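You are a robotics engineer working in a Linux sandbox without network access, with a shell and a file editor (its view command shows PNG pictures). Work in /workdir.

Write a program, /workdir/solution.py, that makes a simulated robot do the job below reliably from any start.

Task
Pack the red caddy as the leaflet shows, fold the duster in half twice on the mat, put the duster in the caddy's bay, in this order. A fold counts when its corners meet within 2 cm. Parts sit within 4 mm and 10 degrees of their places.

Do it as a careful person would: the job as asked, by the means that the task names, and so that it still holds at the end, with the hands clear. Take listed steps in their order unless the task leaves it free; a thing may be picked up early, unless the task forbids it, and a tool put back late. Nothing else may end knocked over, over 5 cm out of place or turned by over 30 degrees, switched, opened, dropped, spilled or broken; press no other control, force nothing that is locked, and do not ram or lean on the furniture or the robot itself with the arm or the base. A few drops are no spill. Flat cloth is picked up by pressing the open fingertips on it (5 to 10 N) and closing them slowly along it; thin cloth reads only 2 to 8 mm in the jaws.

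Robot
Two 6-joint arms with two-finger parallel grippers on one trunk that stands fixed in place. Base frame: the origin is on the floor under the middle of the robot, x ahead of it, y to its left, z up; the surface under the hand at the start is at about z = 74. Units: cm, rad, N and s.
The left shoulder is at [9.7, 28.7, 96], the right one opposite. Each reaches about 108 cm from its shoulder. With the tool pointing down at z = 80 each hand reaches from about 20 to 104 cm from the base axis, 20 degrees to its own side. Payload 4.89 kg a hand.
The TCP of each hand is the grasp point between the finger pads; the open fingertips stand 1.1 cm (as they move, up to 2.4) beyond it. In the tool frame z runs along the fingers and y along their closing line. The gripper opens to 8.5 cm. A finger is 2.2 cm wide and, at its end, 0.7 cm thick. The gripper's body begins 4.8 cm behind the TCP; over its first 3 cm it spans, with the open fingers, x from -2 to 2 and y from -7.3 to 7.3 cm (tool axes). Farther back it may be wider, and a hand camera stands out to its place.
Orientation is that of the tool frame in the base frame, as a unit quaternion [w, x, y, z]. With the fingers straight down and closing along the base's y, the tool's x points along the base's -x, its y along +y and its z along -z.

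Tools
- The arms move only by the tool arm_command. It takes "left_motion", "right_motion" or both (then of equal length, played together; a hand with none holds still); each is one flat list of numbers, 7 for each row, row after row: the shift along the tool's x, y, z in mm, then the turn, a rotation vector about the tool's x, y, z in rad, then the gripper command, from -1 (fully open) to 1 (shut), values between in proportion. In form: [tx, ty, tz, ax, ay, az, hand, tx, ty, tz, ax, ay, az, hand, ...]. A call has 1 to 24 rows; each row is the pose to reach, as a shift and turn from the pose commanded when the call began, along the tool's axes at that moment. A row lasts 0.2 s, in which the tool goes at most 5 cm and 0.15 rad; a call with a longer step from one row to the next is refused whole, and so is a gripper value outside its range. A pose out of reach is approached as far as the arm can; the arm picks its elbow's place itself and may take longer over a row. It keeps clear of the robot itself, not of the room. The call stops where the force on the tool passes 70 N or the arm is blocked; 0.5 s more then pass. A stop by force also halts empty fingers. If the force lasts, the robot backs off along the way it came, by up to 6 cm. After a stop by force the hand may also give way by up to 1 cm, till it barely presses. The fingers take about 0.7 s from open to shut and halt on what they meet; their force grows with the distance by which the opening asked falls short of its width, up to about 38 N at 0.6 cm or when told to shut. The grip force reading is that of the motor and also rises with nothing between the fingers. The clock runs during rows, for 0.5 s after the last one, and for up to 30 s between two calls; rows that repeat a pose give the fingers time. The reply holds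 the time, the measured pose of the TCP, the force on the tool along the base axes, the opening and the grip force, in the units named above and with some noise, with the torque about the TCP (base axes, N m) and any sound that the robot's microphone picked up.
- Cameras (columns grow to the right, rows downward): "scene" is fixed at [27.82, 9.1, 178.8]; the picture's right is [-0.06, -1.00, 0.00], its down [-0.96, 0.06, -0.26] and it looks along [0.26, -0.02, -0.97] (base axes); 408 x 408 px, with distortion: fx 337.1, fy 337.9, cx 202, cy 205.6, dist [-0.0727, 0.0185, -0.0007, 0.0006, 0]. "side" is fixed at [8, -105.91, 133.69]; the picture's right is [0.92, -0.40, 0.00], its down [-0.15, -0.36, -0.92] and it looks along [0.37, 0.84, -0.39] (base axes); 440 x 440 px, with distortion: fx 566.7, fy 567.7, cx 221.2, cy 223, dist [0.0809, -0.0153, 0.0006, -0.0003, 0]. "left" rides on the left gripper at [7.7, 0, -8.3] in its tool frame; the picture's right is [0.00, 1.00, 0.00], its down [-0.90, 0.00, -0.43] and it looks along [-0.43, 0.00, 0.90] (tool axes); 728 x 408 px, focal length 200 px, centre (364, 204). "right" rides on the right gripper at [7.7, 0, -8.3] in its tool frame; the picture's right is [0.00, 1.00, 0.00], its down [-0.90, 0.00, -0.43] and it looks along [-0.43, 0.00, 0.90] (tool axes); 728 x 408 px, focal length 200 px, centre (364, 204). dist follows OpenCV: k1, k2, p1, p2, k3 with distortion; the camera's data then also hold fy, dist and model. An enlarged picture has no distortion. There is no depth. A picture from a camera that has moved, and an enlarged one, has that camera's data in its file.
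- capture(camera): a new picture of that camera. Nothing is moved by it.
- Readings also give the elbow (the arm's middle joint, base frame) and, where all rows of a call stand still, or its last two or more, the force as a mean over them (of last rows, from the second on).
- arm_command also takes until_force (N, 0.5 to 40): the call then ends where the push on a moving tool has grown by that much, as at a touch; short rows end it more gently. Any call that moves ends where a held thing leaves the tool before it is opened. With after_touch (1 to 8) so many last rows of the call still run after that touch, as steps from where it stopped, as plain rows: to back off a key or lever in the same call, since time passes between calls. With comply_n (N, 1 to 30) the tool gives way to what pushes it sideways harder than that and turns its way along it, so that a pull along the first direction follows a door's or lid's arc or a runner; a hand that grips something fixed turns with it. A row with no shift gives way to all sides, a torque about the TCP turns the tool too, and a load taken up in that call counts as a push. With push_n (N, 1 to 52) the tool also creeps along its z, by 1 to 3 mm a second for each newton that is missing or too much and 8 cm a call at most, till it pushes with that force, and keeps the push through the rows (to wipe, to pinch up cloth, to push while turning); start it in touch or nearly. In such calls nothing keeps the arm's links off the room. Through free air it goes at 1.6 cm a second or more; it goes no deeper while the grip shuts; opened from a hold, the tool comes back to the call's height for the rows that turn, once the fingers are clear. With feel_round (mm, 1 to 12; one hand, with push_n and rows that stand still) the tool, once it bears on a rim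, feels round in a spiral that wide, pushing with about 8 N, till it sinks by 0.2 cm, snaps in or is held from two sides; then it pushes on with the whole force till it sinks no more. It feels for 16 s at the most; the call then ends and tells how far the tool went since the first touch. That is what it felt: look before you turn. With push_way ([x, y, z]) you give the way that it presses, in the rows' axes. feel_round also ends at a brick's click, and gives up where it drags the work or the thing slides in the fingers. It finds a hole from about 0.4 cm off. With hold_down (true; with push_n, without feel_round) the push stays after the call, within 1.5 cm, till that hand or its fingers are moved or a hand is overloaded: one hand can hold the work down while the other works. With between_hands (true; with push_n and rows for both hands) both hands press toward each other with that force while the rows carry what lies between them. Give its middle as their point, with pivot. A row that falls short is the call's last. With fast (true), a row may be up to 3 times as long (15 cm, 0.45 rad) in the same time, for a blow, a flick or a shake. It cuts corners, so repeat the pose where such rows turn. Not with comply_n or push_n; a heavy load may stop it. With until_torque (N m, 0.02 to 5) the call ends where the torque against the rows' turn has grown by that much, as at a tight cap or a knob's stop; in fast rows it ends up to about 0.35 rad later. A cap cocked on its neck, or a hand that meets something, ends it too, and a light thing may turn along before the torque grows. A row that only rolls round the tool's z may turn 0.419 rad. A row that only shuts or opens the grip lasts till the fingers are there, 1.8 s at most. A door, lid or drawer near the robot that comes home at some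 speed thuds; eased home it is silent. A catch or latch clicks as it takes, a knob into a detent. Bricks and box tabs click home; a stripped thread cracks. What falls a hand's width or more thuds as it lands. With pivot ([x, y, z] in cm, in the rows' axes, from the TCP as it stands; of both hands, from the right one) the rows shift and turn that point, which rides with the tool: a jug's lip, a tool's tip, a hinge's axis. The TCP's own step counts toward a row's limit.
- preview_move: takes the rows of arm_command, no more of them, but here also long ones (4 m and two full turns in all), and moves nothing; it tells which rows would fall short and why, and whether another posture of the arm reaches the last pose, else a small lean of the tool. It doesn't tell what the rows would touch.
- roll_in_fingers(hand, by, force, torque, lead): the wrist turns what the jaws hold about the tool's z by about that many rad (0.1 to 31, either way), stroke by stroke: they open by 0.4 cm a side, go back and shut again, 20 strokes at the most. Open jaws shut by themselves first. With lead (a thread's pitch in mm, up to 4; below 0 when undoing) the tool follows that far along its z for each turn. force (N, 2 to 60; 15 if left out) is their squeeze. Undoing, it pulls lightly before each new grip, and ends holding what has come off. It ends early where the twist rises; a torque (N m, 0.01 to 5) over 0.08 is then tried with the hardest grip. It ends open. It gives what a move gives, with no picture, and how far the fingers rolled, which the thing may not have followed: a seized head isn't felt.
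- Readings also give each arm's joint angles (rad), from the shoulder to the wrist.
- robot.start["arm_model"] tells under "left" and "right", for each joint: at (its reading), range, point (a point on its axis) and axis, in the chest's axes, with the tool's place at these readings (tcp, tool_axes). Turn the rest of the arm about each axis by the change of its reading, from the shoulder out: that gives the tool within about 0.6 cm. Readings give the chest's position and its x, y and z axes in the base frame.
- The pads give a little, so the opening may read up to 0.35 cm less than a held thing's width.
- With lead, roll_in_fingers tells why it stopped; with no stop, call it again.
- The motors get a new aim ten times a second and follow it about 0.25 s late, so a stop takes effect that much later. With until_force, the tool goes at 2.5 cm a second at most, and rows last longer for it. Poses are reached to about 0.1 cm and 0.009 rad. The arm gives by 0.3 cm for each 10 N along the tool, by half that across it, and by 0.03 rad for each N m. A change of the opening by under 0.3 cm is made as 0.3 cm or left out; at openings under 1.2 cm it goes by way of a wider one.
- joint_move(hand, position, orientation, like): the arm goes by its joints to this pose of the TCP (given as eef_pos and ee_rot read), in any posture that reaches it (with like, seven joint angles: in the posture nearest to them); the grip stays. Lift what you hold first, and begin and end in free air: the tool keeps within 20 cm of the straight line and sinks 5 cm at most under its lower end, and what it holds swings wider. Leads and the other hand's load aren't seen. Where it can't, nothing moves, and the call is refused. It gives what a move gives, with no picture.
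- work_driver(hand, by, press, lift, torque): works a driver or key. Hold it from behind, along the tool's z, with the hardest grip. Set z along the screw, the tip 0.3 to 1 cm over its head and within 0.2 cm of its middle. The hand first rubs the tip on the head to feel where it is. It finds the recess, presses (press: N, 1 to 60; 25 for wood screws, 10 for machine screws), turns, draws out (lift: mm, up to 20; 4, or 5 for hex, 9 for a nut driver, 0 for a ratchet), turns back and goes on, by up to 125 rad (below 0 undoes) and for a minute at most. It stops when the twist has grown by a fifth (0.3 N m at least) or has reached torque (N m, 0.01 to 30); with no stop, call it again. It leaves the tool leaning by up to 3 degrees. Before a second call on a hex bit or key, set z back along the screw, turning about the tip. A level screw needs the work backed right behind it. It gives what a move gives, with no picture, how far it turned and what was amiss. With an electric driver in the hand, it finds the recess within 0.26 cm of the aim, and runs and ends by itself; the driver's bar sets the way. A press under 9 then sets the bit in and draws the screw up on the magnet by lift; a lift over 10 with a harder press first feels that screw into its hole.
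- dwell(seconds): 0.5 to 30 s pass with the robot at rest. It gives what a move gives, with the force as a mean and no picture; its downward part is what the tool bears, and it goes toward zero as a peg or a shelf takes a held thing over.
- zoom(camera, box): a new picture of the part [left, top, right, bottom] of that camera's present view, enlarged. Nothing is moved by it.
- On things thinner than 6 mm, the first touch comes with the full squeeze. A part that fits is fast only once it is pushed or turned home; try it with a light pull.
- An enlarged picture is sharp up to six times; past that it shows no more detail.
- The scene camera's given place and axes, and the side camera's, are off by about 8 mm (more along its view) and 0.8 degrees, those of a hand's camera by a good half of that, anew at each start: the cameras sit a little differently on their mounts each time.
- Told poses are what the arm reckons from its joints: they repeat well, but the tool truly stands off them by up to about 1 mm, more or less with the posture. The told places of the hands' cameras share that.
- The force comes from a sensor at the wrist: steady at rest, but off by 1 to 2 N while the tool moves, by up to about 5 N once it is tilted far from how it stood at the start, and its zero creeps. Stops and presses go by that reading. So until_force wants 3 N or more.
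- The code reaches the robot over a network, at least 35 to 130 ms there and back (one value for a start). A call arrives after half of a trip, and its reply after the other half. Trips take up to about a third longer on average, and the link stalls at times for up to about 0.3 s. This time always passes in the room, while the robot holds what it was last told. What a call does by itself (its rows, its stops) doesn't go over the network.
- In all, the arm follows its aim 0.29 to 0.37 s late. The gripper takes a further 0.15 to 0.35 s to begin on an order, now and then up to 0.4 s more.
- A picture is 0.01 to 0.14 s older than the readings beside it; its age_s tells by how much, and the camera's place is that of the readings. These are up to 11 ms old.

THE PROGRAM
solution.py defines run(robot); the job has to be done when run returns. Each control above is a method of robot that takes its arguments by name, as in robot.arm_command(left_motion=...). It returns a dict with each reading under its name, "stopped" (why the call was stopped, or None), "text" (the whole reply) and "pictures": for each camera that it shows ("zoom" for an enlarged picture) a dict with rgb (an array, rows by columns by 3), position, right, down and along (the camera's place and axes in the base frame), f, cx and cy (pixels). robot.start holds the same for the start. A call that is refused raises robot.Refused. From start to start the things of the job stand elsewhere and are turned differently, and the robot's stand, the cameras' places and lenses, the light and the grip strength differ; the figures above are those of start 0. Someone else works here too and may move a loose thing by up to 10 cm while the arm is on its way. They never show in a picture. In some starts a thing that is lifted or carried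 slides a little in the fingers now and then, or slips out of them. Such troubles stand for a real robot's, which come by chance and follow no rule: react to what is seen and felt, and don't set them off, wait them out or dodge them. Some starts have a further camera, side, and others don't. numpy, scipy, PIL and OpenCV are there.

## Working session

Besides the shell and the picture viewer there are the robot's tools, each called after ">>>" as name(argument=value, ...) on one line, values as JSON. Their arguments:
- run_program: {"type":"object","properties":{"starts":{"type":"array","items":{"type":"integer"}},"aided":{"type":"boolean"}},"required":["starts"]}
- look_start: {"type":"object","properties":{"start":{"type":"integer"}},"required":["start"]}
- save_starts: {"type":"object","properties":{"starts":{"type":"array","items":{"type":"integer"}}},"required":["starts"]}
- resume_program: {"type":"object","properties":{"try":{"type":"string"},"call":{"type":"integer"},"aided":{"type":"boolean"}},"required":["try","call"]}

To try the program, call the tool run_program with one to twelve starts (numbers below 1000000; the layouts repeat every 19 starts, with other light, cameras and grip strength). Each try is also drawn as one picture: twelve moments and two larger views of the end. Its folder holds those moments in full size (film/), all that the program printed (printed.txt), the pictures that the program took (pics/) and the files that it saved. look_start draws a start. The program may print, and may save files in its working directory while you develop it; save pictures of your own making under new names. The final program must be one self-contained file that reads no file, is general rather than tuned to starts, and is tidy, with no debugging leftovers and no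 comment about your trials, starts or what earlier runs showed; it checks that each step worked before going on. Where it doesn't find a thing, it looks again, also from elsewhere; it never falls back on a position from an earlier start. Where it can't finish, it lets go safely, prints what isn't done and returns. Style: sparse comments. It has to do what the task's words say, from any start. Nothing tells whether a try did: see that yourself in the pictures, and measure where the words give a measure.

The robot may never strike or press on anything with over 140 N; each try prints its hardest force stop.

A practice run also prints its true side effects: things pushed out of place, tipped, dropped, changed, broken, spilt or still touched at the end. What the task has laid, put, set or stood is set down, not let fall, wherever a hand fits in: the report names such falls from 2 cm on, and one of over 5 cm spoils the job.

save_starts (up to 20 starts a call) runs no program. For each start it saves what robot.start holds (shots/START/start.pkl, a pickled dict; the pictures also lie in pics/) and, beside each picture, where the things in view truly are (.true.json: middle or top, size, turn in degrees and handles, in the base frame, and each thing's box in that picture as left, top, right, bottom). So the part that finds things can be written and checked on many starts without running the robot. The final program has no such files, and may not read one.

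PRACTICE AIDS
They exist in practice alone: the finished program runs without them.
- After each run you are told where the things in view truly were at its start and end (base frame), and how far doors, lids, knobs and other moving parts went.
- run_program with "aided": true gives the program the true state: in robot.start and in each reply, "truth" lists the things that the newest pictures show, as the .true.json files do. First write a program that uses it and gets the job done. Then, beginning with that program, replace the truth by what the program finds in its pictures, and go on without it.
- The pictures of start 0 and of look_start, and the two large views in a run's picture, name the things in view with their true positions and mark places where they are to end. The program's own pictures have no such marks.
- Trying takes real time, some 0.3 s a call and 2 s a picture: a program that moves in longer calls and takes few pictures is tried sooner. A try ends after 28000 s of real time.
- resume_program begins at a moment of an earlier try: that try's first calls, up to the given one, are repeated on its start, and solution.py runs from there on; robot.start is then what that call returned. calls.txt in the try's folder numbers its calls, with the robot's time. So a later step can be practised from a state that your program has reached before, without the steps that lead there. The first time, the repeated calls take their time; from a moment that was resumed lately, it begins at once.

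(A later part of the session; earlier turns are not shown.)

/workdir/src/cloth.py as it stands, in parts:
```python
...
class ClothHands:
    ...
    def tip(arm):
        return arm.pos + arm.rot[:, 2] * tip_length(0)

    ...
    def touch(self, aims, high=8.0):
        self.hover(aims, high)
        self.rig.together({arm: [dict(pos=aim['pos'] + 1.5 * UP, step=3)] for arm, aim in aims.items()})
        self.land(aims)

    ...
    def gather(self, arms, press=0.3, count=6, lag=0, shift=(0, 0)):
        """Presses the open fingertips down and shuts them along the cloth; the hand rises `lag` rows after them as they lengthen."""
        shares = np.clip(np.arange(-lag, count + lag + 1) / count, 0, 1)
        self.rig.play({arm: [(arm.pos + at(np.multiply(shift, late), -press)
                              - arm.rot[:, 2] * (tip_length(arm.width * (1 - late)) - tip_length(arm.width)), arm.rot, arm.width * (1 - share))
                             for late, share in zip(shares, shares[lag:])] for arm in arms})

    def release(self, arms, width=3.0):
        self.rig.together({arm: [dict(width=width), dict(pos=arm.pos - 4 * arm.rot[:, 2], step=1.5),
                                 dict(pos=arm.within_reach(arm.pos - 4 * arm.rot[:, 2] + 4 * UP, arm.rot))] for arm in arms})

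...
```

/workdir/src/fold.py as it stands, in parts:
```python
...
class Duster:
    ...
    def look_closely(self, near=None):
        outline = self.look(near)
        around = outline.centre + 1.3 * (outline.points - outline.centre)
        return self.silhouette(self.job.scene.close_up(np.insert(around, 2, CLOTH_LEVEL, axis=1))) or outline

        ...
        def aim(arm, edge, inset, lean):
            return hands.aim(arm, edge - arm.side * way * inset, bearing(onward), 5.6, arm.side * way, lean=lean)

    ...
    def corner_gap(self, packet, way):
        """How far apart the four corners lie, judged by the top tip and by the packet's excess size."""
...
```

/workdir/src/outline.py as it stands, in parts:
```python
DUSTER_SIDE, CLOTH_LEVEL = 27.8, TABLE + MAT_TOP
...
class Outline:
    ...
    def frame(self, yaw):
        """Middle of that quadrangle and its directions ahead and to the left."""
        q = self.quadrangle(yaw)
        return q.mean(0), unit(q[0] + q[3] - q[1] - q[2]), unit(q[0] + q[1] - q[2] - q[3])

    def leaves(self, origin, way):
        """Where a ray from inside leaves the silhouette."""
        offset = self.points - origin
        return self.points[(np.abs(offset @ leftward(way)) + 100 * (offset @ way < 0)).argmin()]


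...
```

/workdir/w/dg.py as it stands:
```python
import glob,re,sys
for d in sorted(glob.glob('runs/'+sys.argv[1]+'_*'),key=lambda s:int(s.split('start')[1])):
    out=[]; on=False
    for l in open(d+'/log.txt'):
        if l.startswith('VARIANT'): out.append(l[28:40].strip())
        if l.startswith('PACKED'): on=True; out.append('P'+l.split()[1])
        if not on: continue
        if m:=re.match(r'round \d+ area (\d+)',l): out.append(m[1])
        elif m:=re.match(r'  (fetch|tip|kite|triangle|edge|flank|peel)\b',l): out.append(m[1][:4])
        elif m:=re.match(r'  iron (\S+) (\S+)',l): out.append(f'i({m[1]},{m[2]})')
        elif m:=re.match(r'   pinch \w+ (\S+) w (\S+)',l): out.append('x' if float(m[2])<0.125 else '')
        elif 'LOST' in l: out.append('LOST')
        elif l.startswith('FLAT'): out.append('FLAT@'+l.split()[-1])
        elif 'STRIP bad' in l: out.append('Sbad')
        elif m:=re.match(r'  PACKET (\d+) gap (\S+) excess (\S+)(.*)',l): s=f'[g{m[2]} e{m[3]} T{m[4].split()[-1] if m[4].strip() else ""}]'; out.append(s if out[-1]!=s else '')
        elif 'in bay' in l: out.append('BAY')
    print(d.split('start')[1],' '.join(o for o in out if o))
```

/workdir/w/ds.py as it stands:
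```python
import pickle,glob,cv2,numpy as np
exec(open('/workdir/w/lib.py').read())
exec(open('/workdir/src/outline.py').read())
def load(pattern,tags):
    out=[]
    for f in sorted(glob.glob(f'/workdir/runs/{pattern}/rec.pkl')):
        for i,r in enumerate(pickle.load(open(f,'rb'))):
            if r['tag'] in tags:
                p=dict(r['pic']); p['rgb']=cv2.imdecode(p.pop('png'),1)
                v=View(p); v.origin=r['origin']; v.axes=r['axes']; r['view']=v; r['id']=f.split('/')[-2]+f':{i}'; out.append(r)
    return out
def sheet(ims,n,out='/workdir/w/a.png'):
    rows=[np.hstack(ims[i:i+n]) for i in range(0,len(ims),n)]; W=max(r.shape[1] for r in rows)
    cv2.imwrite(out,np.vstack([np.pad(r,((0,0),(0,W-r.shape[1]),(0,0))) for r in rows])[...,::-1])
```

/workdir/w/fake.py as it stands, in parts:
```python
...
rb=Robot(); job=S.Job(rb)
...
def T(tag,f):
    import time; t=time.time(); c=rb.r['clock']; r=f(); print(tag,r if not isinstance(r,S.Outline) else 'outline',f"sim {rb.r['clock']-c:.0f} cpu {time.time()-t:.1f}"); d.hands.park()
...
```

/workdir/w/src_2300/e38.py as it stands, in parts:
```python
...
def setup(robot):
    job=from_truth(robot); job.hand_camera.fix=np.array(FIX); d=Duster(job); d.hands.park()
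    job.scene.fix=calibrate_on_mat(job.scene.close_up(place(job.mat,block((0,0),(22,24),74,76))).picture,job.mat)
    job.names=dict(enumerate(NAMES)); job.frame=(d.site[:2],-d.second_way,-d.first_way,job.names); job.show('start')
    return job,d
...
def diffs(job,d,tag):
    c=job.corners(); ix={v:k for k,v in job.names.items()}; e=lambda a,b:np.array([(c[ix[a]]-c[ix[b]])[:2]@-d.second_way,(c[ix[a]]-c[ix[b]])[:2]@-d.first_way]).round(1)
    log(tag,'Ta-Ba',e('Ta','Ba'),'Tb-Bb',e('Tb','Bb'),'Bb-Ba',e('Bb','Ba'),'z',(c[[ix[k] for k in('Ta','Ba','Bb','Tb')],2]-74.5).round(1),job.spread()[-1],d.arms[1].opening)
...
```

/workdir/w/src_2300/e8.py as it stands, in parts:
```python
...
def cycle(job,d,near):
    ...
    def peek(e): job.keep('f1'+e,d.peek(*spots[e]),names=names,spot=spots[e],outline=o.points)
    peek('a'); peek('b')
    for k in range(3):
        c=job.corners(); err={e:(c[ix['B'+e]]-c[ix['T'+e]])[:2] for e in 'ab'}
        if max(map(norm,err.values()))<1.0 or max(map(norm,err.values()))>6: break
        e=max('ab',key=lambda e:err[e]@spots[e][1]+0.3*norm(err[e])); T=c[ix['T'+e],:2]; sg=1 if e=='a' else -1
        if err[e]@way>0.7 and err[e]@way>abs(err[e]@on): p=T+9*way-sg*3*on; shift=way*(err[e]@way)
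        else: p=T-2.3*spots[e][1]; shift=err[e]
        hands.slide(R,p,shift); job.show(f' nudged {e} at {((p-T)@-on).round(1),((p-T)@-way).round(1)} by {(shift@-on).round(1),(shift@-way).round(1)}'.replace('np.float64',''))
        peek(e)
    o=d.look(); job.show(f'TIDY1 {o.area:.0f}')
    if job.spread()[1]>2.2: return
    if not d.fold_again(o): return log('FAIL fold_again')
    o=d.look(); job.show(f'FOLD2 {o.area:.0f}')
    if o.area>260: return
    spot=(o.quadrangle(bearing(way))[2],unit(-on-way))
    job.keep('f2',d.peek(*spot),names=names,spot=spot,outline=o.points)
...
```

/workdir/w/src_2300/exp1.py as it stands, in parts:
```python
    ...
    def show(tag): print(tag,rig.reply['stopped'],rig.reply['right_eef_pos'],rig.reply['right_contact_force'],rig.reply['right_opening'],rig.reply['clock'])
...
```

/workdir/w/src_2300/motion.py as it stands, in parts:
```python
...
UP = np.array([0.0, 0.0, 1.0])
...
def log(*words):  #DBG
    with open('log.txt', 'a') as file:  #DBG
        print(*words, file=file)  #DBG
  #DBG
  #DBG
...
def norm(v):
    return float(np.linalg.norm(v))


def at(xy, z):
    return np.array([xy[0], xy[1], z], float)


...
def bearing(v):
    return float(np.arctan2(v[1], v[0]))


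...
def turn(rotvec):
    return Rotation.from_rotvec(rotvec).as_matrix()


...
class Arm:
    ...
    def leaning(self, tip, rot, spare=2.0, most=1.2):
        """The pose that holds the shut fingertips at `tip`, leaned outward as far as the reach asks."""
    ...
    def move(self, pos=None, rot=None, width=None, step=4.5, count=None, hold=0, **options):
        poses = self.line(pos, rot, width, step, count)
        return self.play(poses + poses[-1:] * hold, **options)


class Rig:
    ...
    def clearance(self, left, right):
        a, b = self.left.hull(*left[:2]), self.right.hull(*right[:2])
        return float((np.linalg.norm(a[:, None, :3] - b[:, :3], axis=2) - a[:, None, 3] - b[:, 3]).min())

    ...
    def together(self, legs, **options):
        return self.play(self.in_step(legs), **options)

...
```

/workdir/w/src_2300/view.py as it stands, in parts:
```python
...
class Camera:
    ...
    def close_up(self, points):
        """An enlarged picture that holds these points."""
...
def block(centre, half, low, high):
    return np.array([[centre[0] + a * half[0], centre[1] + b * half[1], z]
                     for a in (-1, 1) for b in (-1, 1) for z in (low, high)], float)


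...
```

```bash
cd /workdir; python3 w/dg.py 122; for d in runs/122_*; do echo "== $d"; grep -E "^FLAT|STRIP|landed|forces|gathered|PACKET|carry" $d/log.txt | uniq | sed 's/np.float64//g' | cut -c1-170; done
```

```text
95 , 6.0, 4.8), P264.3 204 fetc 227 tip 319 kite 369 kite 346 tria LOST 422 kite 374 tria 767 i(0.2,0.6) 769 i(0.2,1.0) 766 i(0.2,1.9) 766 edge x 606 edge x x 724 i(1.1,1.6) 725 i(1.0,2.0) 741 i(0.9,1.4) 740 edge x x x 696 i(1.5,2.0) 699 i(1.5,2.0) 760 i(0.4,2.3) 766 edge LOST 177
96 , 4.6, 4.2), P261.1 197 fetc 341 kite 364 tria 755 i(0.4,1.1) 767 i(0.3,0.9) 764 FLAT@420.5 Sbad 356 peel 227 kite x 399 tria 730 i(1.6,1.2) 736 i(1.6,1.1) 770 i(0.3,1.2) 771 edge 763 i(0.3,0.8) 774 i(0.2,0.8) 773 i(0.3,1.1) 774 FLAT@738.1 [g2.0 e2.78 T7.7] BAY [g1.2 e2.32 T7.6]
97 , 6.0, 4.8), P236.4 193 fetc 293 tip x 207 tip 183 tip 277 kite 280 kite 266 flan 360 kite 380 tria 761 FLAT@587.6 [g0.0 e4.46 T3.8]] 238 peel 267 kite 329 tria 589 edge x 661 i(2.3,2.9) 670 i(2.1,2.8) 750 i(0.6,2.7) 769 FLAT@937.9 [g2.6 e0.72 T2.7] [g1.3 e0.58 T1.9] BAY [g2.8 e0.70 T3.0]
98 , 4.6, 4.2), P231.5 207 fetc 274 kite 372 tria 668 i(2.8,1.0) 730 i(1.9,1.0) 729 i(1.2,0.7) 748 FLAT@430.4 [g2.0 e0.20 T2.2] [g1.6 e0.62 T3.0] [g1.6 e0.98 T3.7] 201 peel 330 kite 349 tria x x 689 i(2.3,1.7) 705 i(2.2,1.2) 743 FLAT@754.4 [g3.1 e1.23 T3.0] [g1.2 e0.63 T2.2] BAY [g2.2 e0.87 T2.3]
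99 , 6.0, 4.8), P275.7 179 fetc 253 kite 311 tria 553 edge 642 edge x x LOST 348 kite 315 tria x 633 edge 719 i(0.9,1.0) 379 kite 389 tria x 383 tria x 614 edge 721 i(0.8,1.7) 380
101 , 6.0, 4.8), P241.2 200 fetc 181 tip 227 kite 320 kite 331 tria x x 701 i(2.4,3.9) 734 i(1.8,3.5) 760 i(0.7,1.4) 763 edge 743 i(0.7,1.5) 748 i(0.5,1.5) 755 i(0.5,1.4) 756 edge x x x 740 i(1.0,1.4) 778 FLAT@792.9 [g3.4 e2.57 T6.8] BAY [g4.2 e2.12 T7.2]
102 , 4.6, 4.2), P222.5 189 fetc 271 tip 296 kite 257 kite 248 flan 216 tip 303 kite 311 kite 294 flan 392 kite 379 tria 758 i(0.4,1.2) 768 FLAT@674.9 [g1.0 e0.76 T2.1] BAY [g1.9 e0.67 T2.0]
104 , 4.6, 4.2), P271.8 201 fetc 266 kite 332 tria 710 i(2.0,0.9) 766 i(0.3,0.9) 768 FLAT@455.6 250 peel 283 kite 422 tria x 746 i(1.0,0.8) 765 FLAT@728.1 [g3.9 e0.46 T3.3] BAY [g1.7 e-0.03 T2.3]
107 , 6.0, 4.8), P234.2 177 fetc 252 kite 312 tria 749 i(0.5,1.0) 770 i(0.2,1.0) 769 FLAT@403.7 [g4.4 e1.54 T6.0] 208 peel 353 kite 369 kite 355 tria x 632 edge 671 edge x 728 i(0.9,1.3) 743 i(0.7,1.4) 741 i(0.7,1.4) 745 edge 754 i(0.4,1.4) 767 FLAT@954.5 [g2.7 e0.26 T3.5] [g1.7 e0.62 T3.8] BAY [g5.5 e0.76 T3.6]
108 , 4.6, 4.2), P225.9 217 fetc 233 kite 385 tria x 630 edge x 751 i(1.1,0.9) 768 FLAT@452.5 [g0.0 e2.48 T6.8] 223 peel 328 kite 530 edge x 759 i(0.5,1.2) 771 i(0.2,0.7) 760 i(0.7,0.9) 776 FLAT@745.7 Sbad [g0.0 e0.95 T4.6] BAY [g2.9 e0.61 T2.5]
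110 , 4.6, 4.2), P229.8 191 fetc 260 kite 284 kite 275 flan 354 kite 318 tria 603 edge 759 i(0.6,1.4) 771 FLAT@560.7 315 peel 297 kite 308 kite 331 flan 295 kite 403 tria 748 i(0.8,0.7) 749 i(0.8,0.6) 752 i(0.8,0.6) 753 FLAT@940.4 [g2.4 e0.71 T2.5] [g1.9 e0.64 T1.8] [g0.5 e0.53 T1.6] BAY [g1.8 e-0.02 T2.0]
113 , 6.0, 4.8), P238.2 200 fetc 320 kite 342 tria 755 i(0.3,1.2) 772 i(0.2,1.1) 773 FLAT@411.6 [g2.1 e0.68 T2.5] [g1.6 e0.93 T2.3] [g1.1 e0.77 T2.2] BAY [g1.5 e0.21 T2.2]
== runs/122_start101
FLAT ['Bb', 'Tb', 'Ta', 'Ba'] [27.4 26.8 26.8 26.7] diag 37.8 38.4 z [-0.5  0.   1.7  0.5] t 792.9
  STRIP 428 bare [3. 3. 3.] t833 Ba(-13.1,6.8,0.1) Bb(13.7,7.1,0.1) Ta(-13.0,3.7,2.1) Tb(13.7,4.2,0.4) [2.9, 3.6]
  STRIP 390 bare [0.9 1.1 1. ] t849 Ba(-13.1,6.8,0.1) Bb(13.8,7.2,0.1) Ta(-12.5,5.4,2.7) Tb(13.5,6.4,0.3) [0.9, 3.0]
   landed [((0.09), [-1.2, -1.9, 3.2]), ((0.1), [0.7, 0.2, 1.8])]
   forces [[1.3, 0.6, 6.9], [2.3, 2.5, 4.5]]
  gathered [0.36, 0.31] t869 Ba(-12.4,7.1,0.1) Bb(10.5,6.4,0.1) Ta(-12.2,5.1,2.7) Tb(9.0,6.1,0.4) [1.6, 3.3]
  PACKET 220 gap 3.4 excess 2.57 t889 Ba(4.2,-0.4,1.3) Bb(5.1,0.6,1.1) Ta(2.6,4.5,0.1) Tb(1.0,5.4,0.1) 6.8
   carry 0.53
  PACKET 211 gap 4.2 excess 2.12 t914 Ba(6.5,4.1,1.4) Bb(5.7,6.2,0.0) Ta(3.2,7.7,0.0) Tb(1.1,8.6,0.0) 7.2
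== runs/122_start102
FLAT ['Bb', 'Ba', 'Ta', 'Tb'] [26.9 26.3 27.4 27.5] diag 38.7 37.7 z [0.2 1.2 0.6 0. ] t 674.9
  STRIP 386 bare [0.6 1.7 2.7] t716 Ba(-14.6,4.0,0.1) Bb(12.4,7.1,0.1) Ta(-13.9,3.8,1.5) Tb(13.4,4.1,0.2) [1.6, 3.1]
  STRIP 373 bare [0.5 0.8 0.7] t731 Ba(-14.7,4.0,0.1) Bb(12.4,7.2,0.1) Ta(-14.7,3.3,1.6) Tb(12.1,6.3,0.4) [0.9, 1.7]
  STRIP 374 bare [0.7 0.8 0.9] t744 Ba(-14.7,4.0,0.1) Bb(12.4,7.2,0.1) Ta(-14.9,3.1,1.5) Tb(12.0,6.4,0.4) [0.9, 1.7]
   landed [((0.18), [0.2, -0.2, 0.2]), ((0.26), [0.0, 0.3, 0.3])]
   forces [[2.3, 0.3, 3.7], [0.5, 2.2, 2.5]]
  gathered [0.32, 0.83] t764 Ba(-14.7,3.9,0.1) Bb(7.0,7.6,0.1) Ta(-14.8,3.1,1.4) Tb(6.5,6.2,0.4) [1.5, 1.6]
  PACKET 195 gap 1.0 excess 0.76 t784 Ba(2.5,5.5,0.7) Bb(2.2,6.9,0.2) Ta(1.8,4.8,0.1) Tb(1.0,5.7,0.8) 2.1
   carry 0.65
  PACKET 188 gap 1.9 excess 0.67 t810 Ba(6.1,5.6,0.7) Bb(6.1,6.8,0.5) Ta(4.7,5.6,0.0) Tb(4.9,5.6,0.9) 2.0
== runs/122_start104
FLAT ['Bb', 'Ba', 'Ta', 'Tb'] [26.6 26.9 27.6 27.1] diag 38.3 38.2 z [0.9 0.1 0.  0.1] t 455.6
  STRIP 401 bare [2.5 1.6 0.5] t497 Ba(-11.1,6.4,0.5) Bb(15.8,3.7,0.1) Ta(-13.6,4.3,0.1) Tb(14.0,4.0,0.6) [1.9, 3.3]
  STRIP 381 bare [1.1 1.2 1. ] t512 Ba(-11.1,6.6,0.3) Bb(15.9,3.8,0.1) Ta(-12.1,5.9,1.3) Tb(14.8,3.3,0.7) [1.3, 1.6]
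  STRIP 381 bare [0.9 1.1 0.9] t526 Ba(-11.1,6.6,0.3) Bb(15.9,3.8,0.1) Ta(-12.0,6.2,1.4) Tb(14.8,3.4,0.7) [1.3, 1.5]
   landed [((0.21), [-0.4, -1.4, 1.1]), ((0.11), [0.5, -0.6, 1.9])]
   forces [[0.8, 1.3, 4.4], [1.1, 0.6, 4.1]]
  gathered [0.95, 0.15] t548 Ba(-10.7,6.7,0.3) Bb(12.2,3.8,0.1) Ta(-12.5,6.2,1.2) Tb(10.5,3.0,0.8) [2.1, 2.1]
FLAT ['Ba', 'Bb', 'Tb', 'Ta'] [26.9 26.8 26.8 27.3] diag 38.8 37.4 z [0.  0.  0.2 1.4] t 728.1
  STRIP 387 bare [-0.2 -0.1  0. ] t770 Ba(-13.4,5.6,1.3) Bb(13.1,5.0,0.9) Ta(-13.0,5.5,1.7) Tb(14.0,5.7,1.2) [0.6, 1.1]
  STRIP 388 bare [1.4 1.1 1. ] t784 Ba(-13.4,5.5,1.2) Bb(13.1,4.8,0.8) Ta(-13.0,4.4,1.7) Tb(13.8,5.0,1.2) [0.9, 1.3]
  STRIP 388 bare [1.  0.9 0.9] t799 Ba(-13.3,5.5,1.3) Bb(13.4,5.0,0.9) Ta(-12.9,4.8,1.6) Tb(13.8,5.0,1.3) [0.6, 0.9]
   landed [((0.17), [-0.7, -1.4, 0.5]), ((0.15), [0.2, -0.3, 2.1])]
   forces [[2.4, 0.4, 3.4], [2.1, 2.2, 4.9]]
  gathered [0.72, 0.53] t820 Ba(-13.2,5.7,1.2) Bb(9.9,3.8,0.9) Ta(-12.8,4.8,1.6) Tb(10.5,3.6,1.1) [0.7, 1.1]
  PACKET 199 gap 3.9 excess 0.46 t839 Ba(3.2,5.7,0.1) Bb(2.5,3.8,1.5) Ta(2.4,5.5,0.1) Tb(2.4,2.8,1.6) 3.3
   carry 0.87
  PACKET 184 gap 1.7 excess -0.03 t866 Ba(6.0,6.2,0.1) Bb(5.6,4.2,1.2) Ta(5.9,6.0,0.0) Tb(5.1,4.9,1.8) 2.3
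== runs/122_start107
FLAT ['Tb', 'Bb', 'Ba', 'Ta'] [27.3 27.5 27.1 27.2] diag 38.8 38.4 z [0.  0.8 0.  0. ] t 403.7
  STRIP 408 bare [1.2 2.  2.8] t444 Ba(-15.2,4.7,0.5) Bb(12.3,7.0,0.1) Ta(-13.5,3.6,0.3) Tb(13.2,4.0,0.5) [2.0, 3.1]
  STRIP 388 bare [1.  1.1 1.5] t459 Ba(-15.2,4.7,0.5) Bb(12.3,7.0,0.1) Ta(-14.6,3.7,0.3) Tb(11.8,6.4,1.2) [1.3, 1.4]
  STRIP 389 bare [1.  1.  1.1] t473 Ba(-15.3,4.8,0.5) Bb(12.3,7.0,0.1) Ta(-14.9,3.5,0.3) Tb(11.4,6.9,1.2) [1.4, 1.5]
   landed [((0.15), [0.5, 0.4, 1.1]), ((0.19), [-0.7, 0.7, 1.9])]
   forces [[4.3, 1.6, 5.7], [0.7, 2.1, 5.1]]
  gathered [0.67, 1.01] t494 Ba(-14.3,5.5,0.6) Bb(9.0,5.4,0.1) Ta(-14.2,4.0,0.3) Tb(7.3,5.3,0.8) [1.5, 1.9]
  PACKET 207 gap 4.4 excess 1.54 t513 Ba(5.3,2.5,0.1) Bb(5.4,0.5,0.3) Ta(1.8,4.2,1.0) Tb(1.3,4.9,0.6) 6.0
FLAT ['Ta', 'Tb', 'Bb', 'Ba'] [25.6 26.4 27.8 27.2] diag 38.5 37.1 z [1.3 0.9 0.  0. ] t 954.5
  STRIP 398 bare [0.6 1.5 2.5] t993 Ba(-14.3,5.1,0.8) Bb(13.2,7.1,0.6) Ta(-13.1,4.9,1.5) Tb(12.8,3.1,1.3) [1.4, 4.1]
  STRIP 386 bare [0.8 0.8 0.9] t1008 Ba(-14.3,5.1,0.8) Bb(13.2,7.3,0.5) Ta(-13.8,4.3,1.6) Tb(11.6,4.9,1.3) [1.2, 3.0]
   landed [((0.16), [0.4, 0.5, 0.6]), ((0.19), [-0.7, 1.1, 2.6])]
   forces [[3.9, 1.7, 4.5], [0.8, 3.6, 6.2]]
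  gathered [0.44, 0.57] t1028 Ba(-13.7,5.2,0.8) Bb(8.3,7.6,0.4) Ta(-13.4,4.3,1.5) Tb(6.9,4.7,1.2) [1.1, 3.4]
  PACKET 191 gap 2.7 excess 0.26 t1048 Ba(1.2,6.4,0.1) Bb(1.2,7.2,1.1) Ta(1.1,4.7,0.1) Tb(-0.0,4.0,1.5) 3.5
  PACKET 197 gap 1.7 excess 0.62 t1061 Ba(1.3,6.4,0.1) Bb(1.7,8.4,0.3) Ta(1.1,4.7,0.1) Tb(1.0,5.5,1.4) 3.8
  PACKET 197 gap 1.7 excess 0.62 t1074 Ba(1.3,6.4,0.1) Bb(1.7,8.4,0.3) Ta(1.1,4.7,0.1) Tb(1.0,5.5,1.4) 3.8
   carry 1.01
  PACKET 195 gap 5.5 excess 0.76 t1102 Ba(7.4,6.0,0.0) Bb(7.7,7.3,0.9) Ta(6.8,5.1,0.0) Tb(5.4,4.6,1.5) 3.6
== runs/122_start108
FLAT ['Ta', 'Tb', 'Bb', 'Ba'] [27.7 27.2 27.5 27.5] diag 39.3 38.4 z [ 0.1  0.6 -0.5 -0.2] t 452.5
  STRIP 410 bare [3.  2.8 3. ] t494 Ba(-12.3,6.5,0.8) Bb(14.9,5.0,0.4) Ta(-13.1,3.9,0.5) Tb(14.2,1.9,1.3) [2.7, 3.3]
  STRIP 386 bare [0.8 1.  1.1] t510 Ba(-12.3,6.5,0.8) Bb(14.9,5.0,0.4) Ta(-12.8,6.0,0.6) Tb(14.5,4.2,1.0) [0.7, 1.1]
   landed [((0.09), [0.5, -1.1, -1.3]), ((0.1), [-0.4, 0.4, 2.0])]
   forces [[3.5, 1.8, 4.0], [1.5, 3.1, 5.2]]
  gathered [0.46, 0.15] t530 Ba(-11.7,6.3,0.8) Bb(11.8,3.8,0.4) Ta(-12.7,5.6,0.2) Tb(10.9,2.6,0.9) [1.4, 1.6]
  PACKET 219 gap 0.0 excess 2.48 t549 Ba(5.5,-1.8,0.1) Bb(5.4,0.1,1.0) Ta(2.3,4.2,0.5) Tb(2.4,3.6,1.4) 6.8
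FLAT ['Tb', 'Ta', 'Ba', 'Bb'] [27.5 27.7 27.7 27. ] diag 39.3 38.4 z [0.4 0.  0.6 0.7] t 745.7
  STRIP bad 352 t786 Ba(-15.0,3.8,0.1) Bb(12.7,5.5,0.1) Ta(-13.1,4.3,0.6) Tb(14.4,3.1,0.7) [2.1, 3.0]
   landed [((0.48), [0.0, -0.8, -2.2]), ((0.15), [-0.3, -0.8, 2.8])]
   forces [[1.0, -0.2, -0.1], [2.7, 3.2, 6.7]]
  gathered [0.23, 0.42] t806 Ba(-14.3,4.3,0.1) Bb(7.1,7.9,0.1) Ta(-12.9,4.0,0.7) Tb(10.4,3.2,1.1) [1.6, 5.8]
  PACKET 189 gap 0.0 excess 0.95 t826 Ba(3.2,5.5,0.7) Bb(3.0,6.6,0.3) Ta(0.8,5.5,0.2) Tb(4.0,2.5,1.5) 4.6
   carry 0.68
  PACKET 181 gap 2.9 excess 0.61 t851 Ba(6.9,5.3,0.6) Bb(6.8,6.4,0.4) Ta(5.0,5.4,0.2) Tb(6.5,4.3,1.8) 2.5
== runs/122_start110
FLAT ['Tb', 'Ta', 'Ba', 'Bb'] [26.8 27.7 27.5 27.5] diag 38.7 38.8 z [0.  0.  0.2 0. ] t 560.7
  STRIP 389 bare [1.1 0.9 0.5] t602 Ba(-14.1,5.0,0.1) Bb(13.7,5.6,0.3) Ta(-14.6,3.6,0.1) Tb(12.5,5.8,0.2) [1.2, 1.5]
  STRIP 388 bare [1.  1.  0.7] t616 Ba(-14.1,5.0,0.1) Bb(13.7,5.6,0.2) Ta(-14.3,3.8,0.1) Tb(12.6,5.4,0.3) [1.1, 1.1]
   landed [((0.08), [-0.1, 0.0, 0.6]), ((-0.02), [0.5, -0.6, 2.2])]
   forces [[3.6, 3.2, 4.9], [3.1, 3.0, 4.8]]
  gathered [0.36, 0.03] t633 Ba(-13.6,5.1,0.1) Bb(10.5,3.1,0.4) Ta(-13.8,4.1,0.1) Tb(9.1,2.6,0.3) [1.1, 1.5]
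FLAT ['Bb', 'Tb', 'Ta', 'Ba'] [27.6 27.7 26.4 26.7] diag 39.0 37.7 z [ 0.2  0.   0.7 -0.2] t 940.4
  STRIP 400 bare [2.2 2.9 3. ] t977 Ba(-14.0,4.6,1.2) Bb(13.0,7.1,0.1) Ta(-14.3,2.7,1.5) Tb(12.8,4.2,0.3) [1.9, 2.9]
  STRIP 381 bare [0.9 1.1 0.7] t991 Ba(-14.3,4.9,0.8) Bb(13.0,7.1,0.1) Ta(-14.8,4.1,1.6) Tb(12.1,6.6,0.3) [1.1, 1.2]
   landed [((0.59), [0.7, -0.9, -0.2]), ((-0.05), [0.4, 0.4, 0.9])]
   forces [[2.6, 1.2, 2.6], [3.0, 3.7, 5.9]]
  gathered [0.28, 0.53] t1014 Ba(-14.0,5.3,0.7) Bb(9.8,7.0,0.1) Ta(-14.9,4.5,1.6) Tb(8.4,5.9,0.3) [1.5, 1.7]
  PACKET 198 gap 2.4 excess 0.71 t1033 Ba(2.6,5.8,0.1) Bb(2.8,5.7,0.7) Ta(1.8,6.5,0.1) Tb(1.9,4.2,1.2) 2.5
  PACKET 200 gap 1.9 excess 0.64 t1046 Ba(2.9,7.0,0.1) Bb(3.1,7.1,0.4) Ta(1.8,6.5,0.1) Tb(2.2,5.8,1.1) 1.8
  PACKET 197 gap 0.5 excess 0.53 t1060 Ba(2.9,7.2,0.1) Bb(3.1,7.2,0.2) Ta(1.8,6.5,0.1) Tb(2.7,6.7,0.6) 1.6
   carry 0.84
  PACKET 178 gap 1.8 excess -0.02 t1085 Ba(6.0,6.4,0.0) Bb(6.4,6.4,0.1) Ta(4.4,6.2,0.0) Tb(4.7,6.0,0.6) 2.0
== runs/122_start113
FLAT ['Tb', 'Bb', 'Ba', 'Ta'] [27.1 27.1 27.4 26.9] diag 38.6 38.1 z [0.  1.3 0.  0. ] t 411.6
  STRIP 394 bare [1.  0.6 0.2] t448 Ba(-14.0,5.8,0.5) Bb(13.6,5.6,0.1) Ta(-14.4,4.1,0.1) Tb(12.8,5.8,0.4) [0.9, 1.8]
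  STRIP 391 bare [0.8 0.8 0.8] t462 Ba(-14.0,5.8,0.5) Bb(13.7,5.6,0.1) Ta(-13.9,4.3,0.3) Tb(13.1,5.0,0.6) [0.9, 1.5]
   landed [((0.13), [-0.1, 0.5, 1.2]), ((0.1), [-0.7, -0.3, 2.2])]
   forces [[3.1, 2.9, 5.3], [0.9, 3.1, 5.3]]
  gathered [0.48, 0.85] t480 Ba(-13.4,5.9,0.4) Bb(9.2,5.4,0.1) Ta(-13.2,4.2,0.3) Tb(8.6,4.9,0.6) [0.9, 1.7]
  PACKET 201 gap 2.1 excess 0.68 t499 Ba(2.7,6.4,1.1) Bb(2.9,4.9,1.0) Ta(1.6,5.6,0.9) Tb(0.6,5.8,1.3) 2.5
  PACKET 200 gap 1.6 excess 0.93 t514 Ba(2.9,6.3,0.1) Bb(3.6,4.7,0.1) Ta(1.4,5.3,0.3) Tb(2.0,5.8,0.7) 2.3
  PACKET 198 gap 1.1 excess 0.77 t528 Ba(3.0,6.4,0.1) Bb(3.3,4.2,0.1) Ta(1.4,5.3,0.3) Tb(2.7,6.1,0.7) 2.2
   carry 0.85
  PACKET 188 gap 1.5 excess 0.21 t555 Ba(4.8,7.2,0.0) Bb(5.2,5.5,0.1) Ta(3.8,5.7,0.2) Tb(3.8,7.0,0.7) 2.2
== runs/122_start95
== runs/122_start96
FLAT ['Tb', 'Bb', 'Ba', 'Ta'] [25.6 26.3 27.3 26.1] diag 37.7 36.8 z [ 1.2  1.   0.  -0.2] t 420.5
  STRIP bad 354 t461 Ba(-13.7,5.2,0.5) Bb(12.5,3.0,0.1) Ta(-13.9,4.5,0.3) Tb(12.5,3.3,1.9) [0.7, 1.8]
FLAT ['Ta', 'Tb', 'Bb', 'Ba'] [25.7 26.2 27.2 27.2] diag 37.8 37.4 z [1.1 0.8 0.7 0. ] t 738.1
  STRIP 404 bare [0.6 1.6 2.6] t779 Ba(-14.7,5.5,0.7) Bb(12.7,7.3,0.1) Ta(-13.3,5.2,1.1) Tb(12.7,3.3,1.3) [1.5, 4.2]
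  STRIP 390 bare [1.  1.  0.8] t794 Ba(-14.8,5.5,0.7) Bb(12.7,7.3,0.1) Ta(-14.0,4.7,1.1) Tb(11.3,5.3,1.3) [1.2, 2.7]
   landed [((0.14), [-0.3, 0.1, 1.7]), ((0.23), [0.9, 0.4, 1.5])]
   forces [[2.7, 1.1, 4.9], [2.0, 4.0, 3.4]]
  gathered [0.56, 0.96] t814 Ba(-14.4,5.6,0.7) Bb(9.6,6.4,0.1) Ta(-14.5,4.8,1.1) Tb(7.2,4.7,1.1) [0.9, 3.1]
  PACKET 220 gap 2.0 excess 2.78 t833 Ba(6.0,-0.1,0.7) Bb(5.7,0.9,0.7) Ta(1.9,5.6,0.1) Tb(0.1,4.7,1.3) 7.7
   carry 1.08
  PACKET 198 gap 1.2 excess 2.32 t858 Ba(9.3,1.7,0.4) Bb(8.9,2.7,0.5) Ta(5.0,6.8,0.0) Tb(3.1,6.0,1.1) 7.6
== runs/122_start97
FLAT ['Tb', 'Ta', 'Ba', 'Bb'] [27.  26.7 26.5 27.2] diag 38.2 37.8 z [0.  0.  1.3 0.8] t 587.6
  STRIP 386 bare [1.3 1.3 1.3] t629 Ba(-13.7,5.4,0.1) Bb(13.6,5.6,0.1) Ta(-13.4,4.2,0.3) Tb(13.9,4.4,0.2) [1.2, 1.3]
  STRIP 385 bare [1.  1.1 1. ] t644 Ba(-13.7,5.4,0.1) Bb(13.7,5.6,0.1) Ta(-13.4,4.4,0.3) Tb(13.9,4.7,0.3) [1.0, 1.0]
   landed [((0.19), [-0.5, -0.4, 1.4]), ((0.26), [1.4, 0.1, 2.7])]
   forces [[3.1, 0.8, 4.0], [0.7, 4.1, 6.4]]
  gathered [0.45, 0.29] t664 Ba(-13.3,4.9,0.1) Bb(8.4,5.9,0.1) Ta(-13.1,3.9,0.3) Tb(8.8,4.6,0.2) [1.1, 1.3]
  PACKET 235 gap 0.0 excess 4.46 t684 Ba(4.3,-5.3,0.1) Bb(6.2,-8.6,0.4) Ta(1.0,6.4,0.4) Tb(1.0,5.1,0.3) [1.3, 3.8]
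FLAT ['Ba', 'Bb', 'Tb', 'Ta'] [26.7 27.7 27.3 25.3] diag 36.9 38.7 z [0.  0.  0.  0.9] t 937.9
  STRIP 389 bare [-0.4 -0.1  0. ] t983 Ba(-13.5,5.4,0.8) Bb(13.8,5.7,0.7) Ta(-13.2,4.7,1.6) Tb(13.5,5.9,0.8) [0.3, 1.1]
  STRIP 390 bare [1.3 1.1 1. ] t997 Ba(-13.5,5.4,0.9) Bb(13.7,5.6,1.0) Ta(-13.6,3.8,1.3) Tb(13.2,5.3,0.9) [0.6, 1.7]
   landed [((0.19), [-0.3, -0.1, 1.6]), ((0.2), [-0.2, -1.3, 2.2])]
   forces [[3.7, 0.8, 6.5], [1.1, 3.8, 6.8]]
  gathered [0.45, 0.45] t1019 Ba(-13.4,5.2,1.1) Bb(9.0,5.4,1.0) Ta(-13.2,3.8,1.3) Tb(8.7,4.9,0.9) [0.5, 1.4]
  PACKET 200 gap 2.6 excess 0.72 t1038 Ba(2.8,7.1,0.1) Bb(1.7,5.6,1.6) Ta(2.0,5.9,0.1) Tb(1.0,5.6,1.5) 2.7
  PACKET 191 gap 1.3 excess 0.58 t1051 Ba(3.2,7.5,0.1) Bb(3.1,6.8,1.3) Ta(2.1,5.9,0.1) Tb(2.1,6.9,1.1) 1.9
   carry 0.93
  PACKET 197 gap 2.8 excess 0.70 t1076 Ba(6.6,7.4,0.0) Bb(5.8,6.5,1.6) Ta(6.4,5.5,0.0) Tb(4.1,7.2,0.8) 3.0
== runs/122_start98
FLAT ['Bb', 'Ba', 'Ta', 'Tb'] [26.1 27.7 27.  25.3] diag 38.0 37.0 z [1.6 0.2 0.2 0. ] t 430.4
  STRIP 403 bare [2.9 1.9 1. ] t471 Ba(-12.1,7.2,0.1) Bb(15.2,4.8,0.1) Ta(-14.2,4.1,0.1) Tb(13.0,4.1,0.5) [2.4, 3.8]
  STRIP 384 bare [0.8 0.9 1. ] t486 Ba(-12.1,7.2,0.1) Bb(15.2,4.8,0.1) Ta(-12.8,6.5,0.3) Tb(13.8,3.9,0.6) [1.0, 1.7]
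   landed [((0.15), [-0.9, -0.7, 2.5]), ((0.21), [0.7, 0.2, 0.6])]
   forces [[2.4, 1.7, 5.4], [1.4, 3.6, 3.1]]
  gathered [0.37, 0.71] t504 Ba(-11.5,7.2,0.1) Bb(10.1,5.4,0.1) Ta(-12.5,6.3,0.3) Tb(8.7,4.3,0.4) [1.4, 1.7]
  PACKET 187 gap 2.0 excess 0.20 t523 Ba(3.4,4.2,0.1) Bb(3.2,4.7,0.1) Ta(1.7,3.6,0.1) Tb(1.2,4.1,0.8) 2.2
  PACKET 194 gap 1.6 excess 0.62 t535 Ba(3.6,4.1,0.1) Bb(4.2,5.2,0.1) Ta(1.7,3.6,0.1) Tb(2.6,5.0,0.5) 3.0
  PACKET 198 gap 1.6 excess 0.98 t549 Ba(4.1,3.9,0.1) Bb(5.1,5.0,0.1) Ta(1.7,3.6,0.1) Tb(3.5,4.8,0.6) 3.7
FLAT ['Ba', 'Bb', 'Tb', 'Ta'] [27.7 26.5 27.7 27.4] diag 38.6 38.6 z [-0.4 -0.5  0.   0.1] t 754.4
  STRIP 392 bare [ 0.   0.  -0.1] t798 Ba(-14.5,4.2,1.0) Bb(13.3,5.7,0.3) Ta(-12.3,5.5,0.3) Tb(15.4,2.6,0.1) [2.7, 3.7]
  STRIP 397 bare [0.3 1.6 2.8] t812 Ba(-14.5,4.2,1.0) Bb(13.3,5.7,0.3) Ta(-12.3,4.6,0.5) Tb(15.4,1.9,0.1) [2.2, 4.3]
  STRIP 388 bare [1.2 1.1 0.8] t827 Ba(-14.5,4.3,0.9) Bb(13.3,5.8,0.3) Ta(-13.5,3.7,0.6) Tb(13.8,4.6,0.2) [1.2, 1.3]
   landed [((0.18), [-0.7, -0.7, 1.7]), ((0.21), [1.3, 0.9, 1.6])]
   forces [[2.7, -0.4, 4.4], [3.3, 6.6, 5.9]]
  gathered [0.37, 0.44] t848 Ba(-14.0,4.3,0.9) Bb(8.5,5.3,0.3) Ta(-13.3,4.1,0.7) Tb(8.7,4.4,0.2) [0.8, 0.9]
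  PACKET 209 gap 3.1 excess 1.23 t867 Ba(2.0,8.2,0.1) Bb(1.5,6.4,0.8) Ta(0.8,6.5,0.1) Tb(1.7,5.3,0.7) 3.0
  PACKET 196 gap 1.2 excess 0.63 t881 Ba(2.0,8.3,0.1) Bb(1.5,6.8,0.6) Ta(0.8,6.5,0.1) Tb(1.7,7.0,0.8) 2.2
   carry 0.44
  PACKET 189 gap 2.2 excess 0.87 t908 Ba(5.6,7.4,0.0) Bb(4.9,6.0,0.5) Ta(4.1,5.7,0.0) Tb(5.5,5.5,0.5) 2.3
== runs/122_start99
```

```bash
cd /workdir; python3 w/pk.py '122_*'
```

```text
10
```

View /workdir/w/a.png

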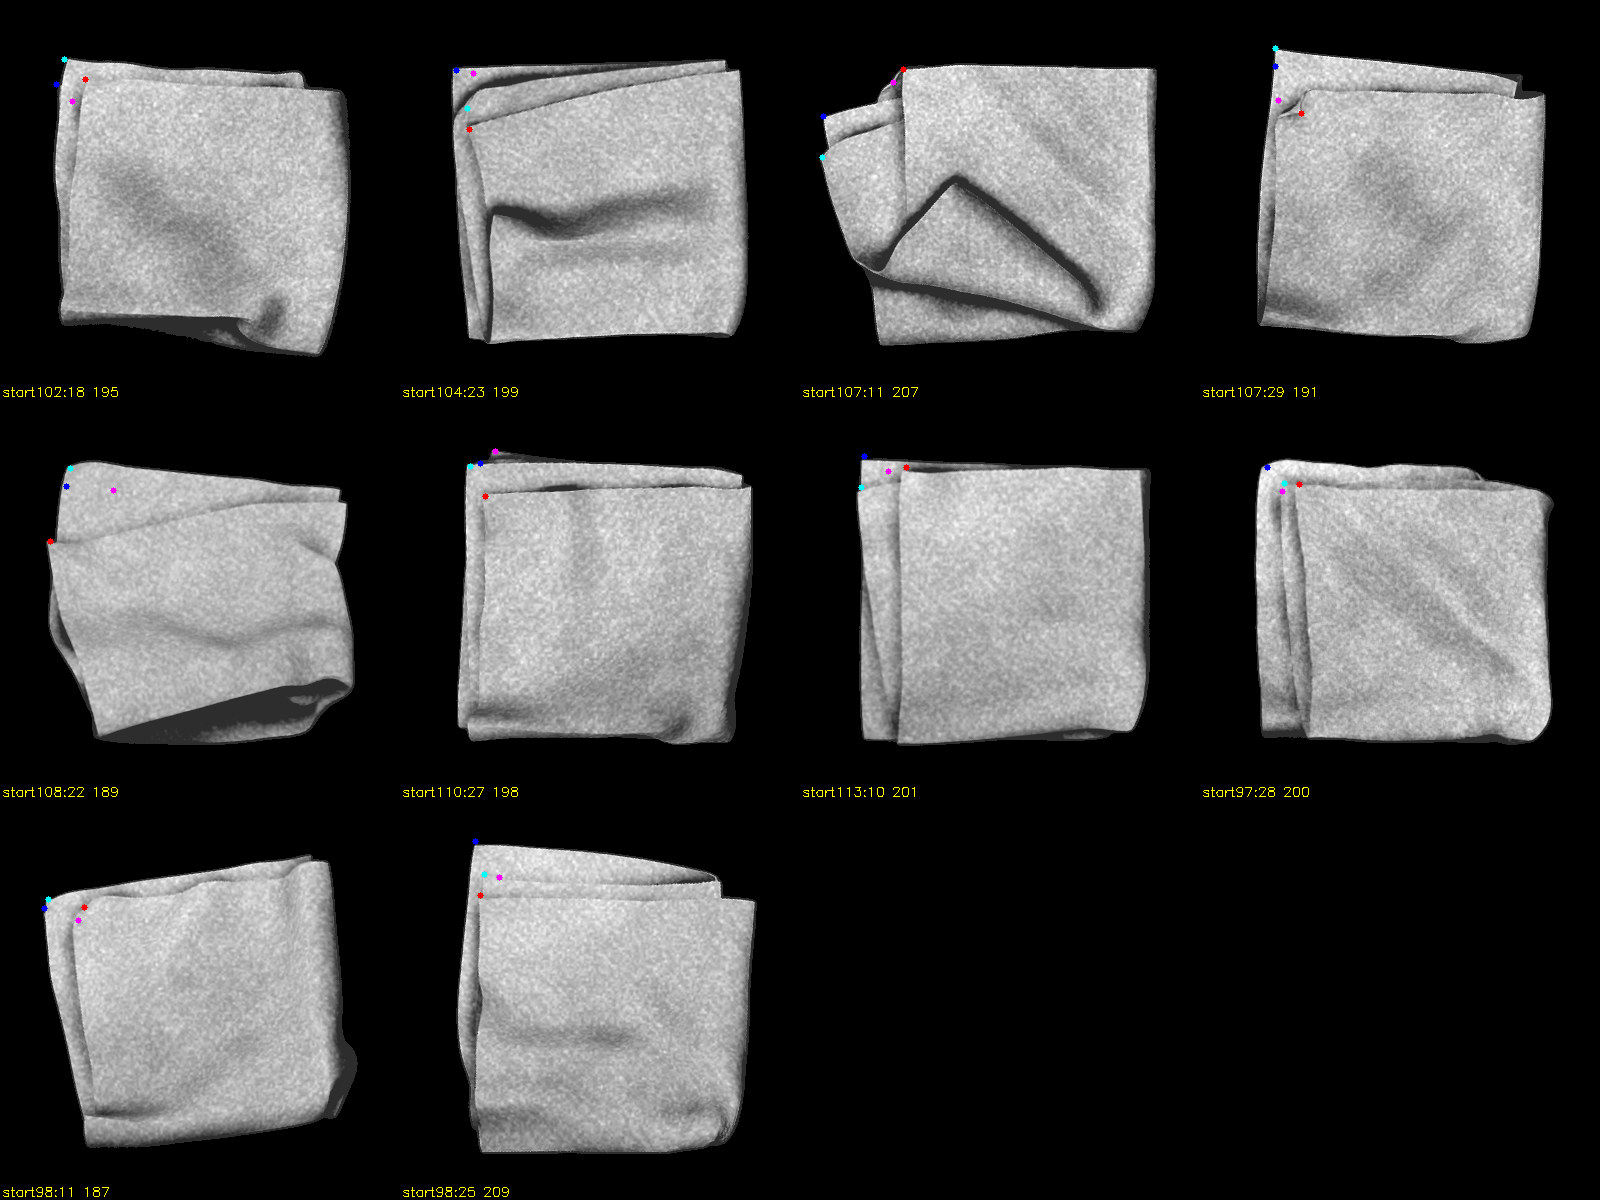

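```bash
cd /workdir; sed -n '/def hand_points/,/^def /p;/def clearance/,/^    def /p;/def leaning/,/^    def /p;/def together/,/^    def /p' src/motion.py; cat > src/e39.py <<'E'
def clamp_fold(job,d,strip,bias=-1.8,width=3.8,inset=1.2,tilt=0.5,lean=0.4,push=1.0):
    hands,(left,right)=d.hands,d.arms
    middle,way,onward=strip.frame(bearing(d.first_way))
    aims={arm:hands.aim(arm,strip.leaves(middle+bias*onward,arm.side*way)-arm.side*inset*way,bearing(way),width,onward) for arm in d.arms}
    outs={arm:np.cross(UP,at(arm.side*way,0)) for arm in d.arms}
    def leaned(arm,angle,rise): return arm.leaning(at(hands.tip(arm),CLOTH_LEVEL+rise),turn(outs[arm]*angle)@aims[arm]['rot'],1.0)
    hands.touch({left:aims[left]}); hands.gather([left],0.25,8,2,-push*(width/2-0.2)*way); job.show(f'  left {left.opening}')
    left.move(**leaned(left,0.75,0.7),step=1)
    log('  clearance',job.rig.clearance((left.pos,left.rot),(aims[right]['pos']+at(1.7*way,0),aims[right]['rot'])))
    hands.touch({right:aims[right]}); hands.gather([right],0.25,8,2,push*(width/2-0.2)*way); job.show(f'  right {right.opening}')
    job.keep('ends',job.scene.close_up(block(middle,(20,20),74,76)))
    job.rig.together({arm:[dict(**leaned(arm,lean,1.5),step=1)] for arm in d.arms})
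    return lay2(hands,onward,d.site[:2]+5*onward,bias,tilt)
def lay2(self,way,centre,bias,most,drop=13.0):
    tips, rots = {arm: self.tip(arm)[:2] for arm in self.arms}, {arm: arm.rot for arm in self.arms}
    middle, over = sum(tips.values()) / 2, np.cross(UP, at(way, 0)); log('  apart',norm(tips[self.arms[0]]-middle)*2)
    def go(*stages):
        legs = {arm: [] for arm in self.arms}
        for (xy, height, tilt, step), arm in product(stages, self.arms):
            legs[arm].append(dict(**arm.leaning(at(xy+tips[arm]-middle, CLOTH_LEVEL + height), turn(over * tilt*most) @ rots[arm], 1.0), step=step))
        self.rig.together(legs)
    end = centre + 4 * way; start = end - 23 * way
    go((middle, drop + 5, 0, 1.5), *((middle + (start - middle) * t, drop + 5, 0, 2.5) for t in (0.5, 1, 1, 1)))
    self.job.show('   hang'); self.job.keep('hang',Camera(self.rig,'side').close_up(block(start,(14,14),74,98)))
    go(*((end - back * way, height, tilt, 1.2) for back, height, tilt in ((23, drop + 1, 0), (12, drop - 3, 0.35), (6, 5.8, 0.65), (0, 1.6, 1))))
    self.job.show(f'   laid {[a.opening for a in self.arms]}')
    self.release(self.arms, 3.0)
E
cat > w/q.py <<'E'
FIX=[0.001, 0.002, -0.005, -0.482, -0.051, -0.437]; NAMES=['Ta', 'Tb', 'Bb', 'Ba']
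def run(robot):
    job,d=setup(robot); way,on=d.first_way,d.second_way
    clamp_fold(job,d,d.look_closely()); o=d.look_closely(); diffs(job,d,'packet'); d.corner_gap(o,way)
E
sh w/build.sh src/dbg.py src/e38.py src/e39.py w/q.py; sed '/^T(.tri/,$d' w/fake.py > w/fake2.py; cat >> w/fake2.py <<'E'
rb.view=sp['view']; s=d.look_closely(); T('clamp',lambda:S.clamp_fold(job,d,s))
E
rm /tmp/log.txt; python3 w/fake2.py; cat /tmp/log.txt; ls runs/117_start84/pics | grep -c side
```

```text
    def leaning(self, tip, rot, spare=2.0, most=1.2):
        """The pose that holds the shut fingertips at `tip`, leaned outward as far as the reach asks."""
        axis = heading(self.radial(tip) - np.pi / 2)
        for lean in np.arange(0, most, 0.04):
            leaned = turn(axis * lean) @ rot
            pos = tip - leaned[:, 2] * tip_length(0)
            if self.slack(pos, leaned) >= spare:
                break
        return dict(pos=pos, rot=leaned)

    def hull(self, pos, rot):
    def clearance(self, left, right):
        a, b = self.left.hull(*left[:2]), self.right.hull(*right[:2])
        return float((np.linalg.norm(a[:, None, :3] - b[:, :3], axis=2) - a[:, None, 3] - b[:, 3]).min())

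    def in_step(self, legs):
    def together(self, legs, **options):
        return self.play(self.in_step(legs), **options)

    def play(self, plans, **options):
clamp None sim 34 cpu 0.1
  left 0.3 t 19.2 None None None
  clearance 3.4409491589145365
  right 0.3 t 30.2 None None None
  apart 8.456841034294925
   hang t 35.4 None None None
   laid [0.3, 0.3] t 42.4 None None None
2
```

>>> resume_program(try="117_start84", call=278, aided=true)

```text
start 84: the program ran to its end; ended at 573 s after 28 calls; force stops 0; side effects: none; picture: runs/123_start84/film.png
truly, at the start (base frame, cm): breakdown caddy middle [59.8, -34.3, 75.3], turned -90.0 degrees; chain lube can middle [71.0, -13.5, 79.4], turned -90.0 degrees; brake fluid bottle middle [71.0, 8.5, 78.4], turned -90.0 degrees; bulb carton middle [71.0, -2.5, 77.3], turned -90.0 degrees; patch tin middle [60.5, -2.5, 75.7], turned -90.0 degrees; fuse carton middle [50.5, -13.5, 75.6], turned -90.0 degrees; tape roll middle [60.5, 8.5, 75.4], turned -90.0 degrees; spark plug carton middle [60.5, -13.5, 75.6], turned -90.0 degrees; box spanner middle [50.5, 2.5, 75.5], turned -90.0 degrees; duster middle [71.0, 31.8, 76.0], its own corners [[62.8, 33.5, 76.2], [68.0, 30.8, 74.1], [69.3, 24.9, 74.7], [73.7, 40.9, 73.9]], 24% lying open; mat top [60.5, -2.5, 74.5], turned -90.0 degrees; caddy's bay top [51.2, -34.3, 74.3], turned -90.0 degrees; rubber mat middle [60.5, -2.5, 74.2], turned -90.0 degrees; leaflet middle [90.9, -7.8, 87.3], turned -89.0 degrees
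truly, at the end (base frame, cm): breakdown caddy middle [59.8, -34.3, 75.3], turned -90.0 degrees; chain lube can middle [74.4, -28.2, 80.3], turned -90.0 degrees; brake fluid bottle middle [74.3, -34.4, 79.3], turned -90.0 degrees; bulb carton middle [74.3, -40.5, 78.2], turned -90.0 degrees; patch tin middle [68.4, -28.3, 76.6], turned -90.0 degrees; fuse carton middle [68.4, -34.5, 76.5], turned -90.0 degrees; tape roll middle [68.5, -40.6, 76.3], turned -90.0 degrees; spark plug carton middle [62.8, -29.7, 76.5], turned -90.0 degrees; box spanner middle [62.8, -39.1, 76.4], turned -90.0 degrees; duster middle [55.1, -2.7, 75.4], its own corners [[64.0, -2.6, 74.8], [62.5, -5.9, 75.7], [59.6, 8.4, 74.9], [58.3, 2.1, 74.6]], 31% lying open; mat top [60.5, -2.5, 74.5], turned -90.0 degrees; caddy's bay top [51.2, -34.3, 74.3], turned -90.0 degrees
```

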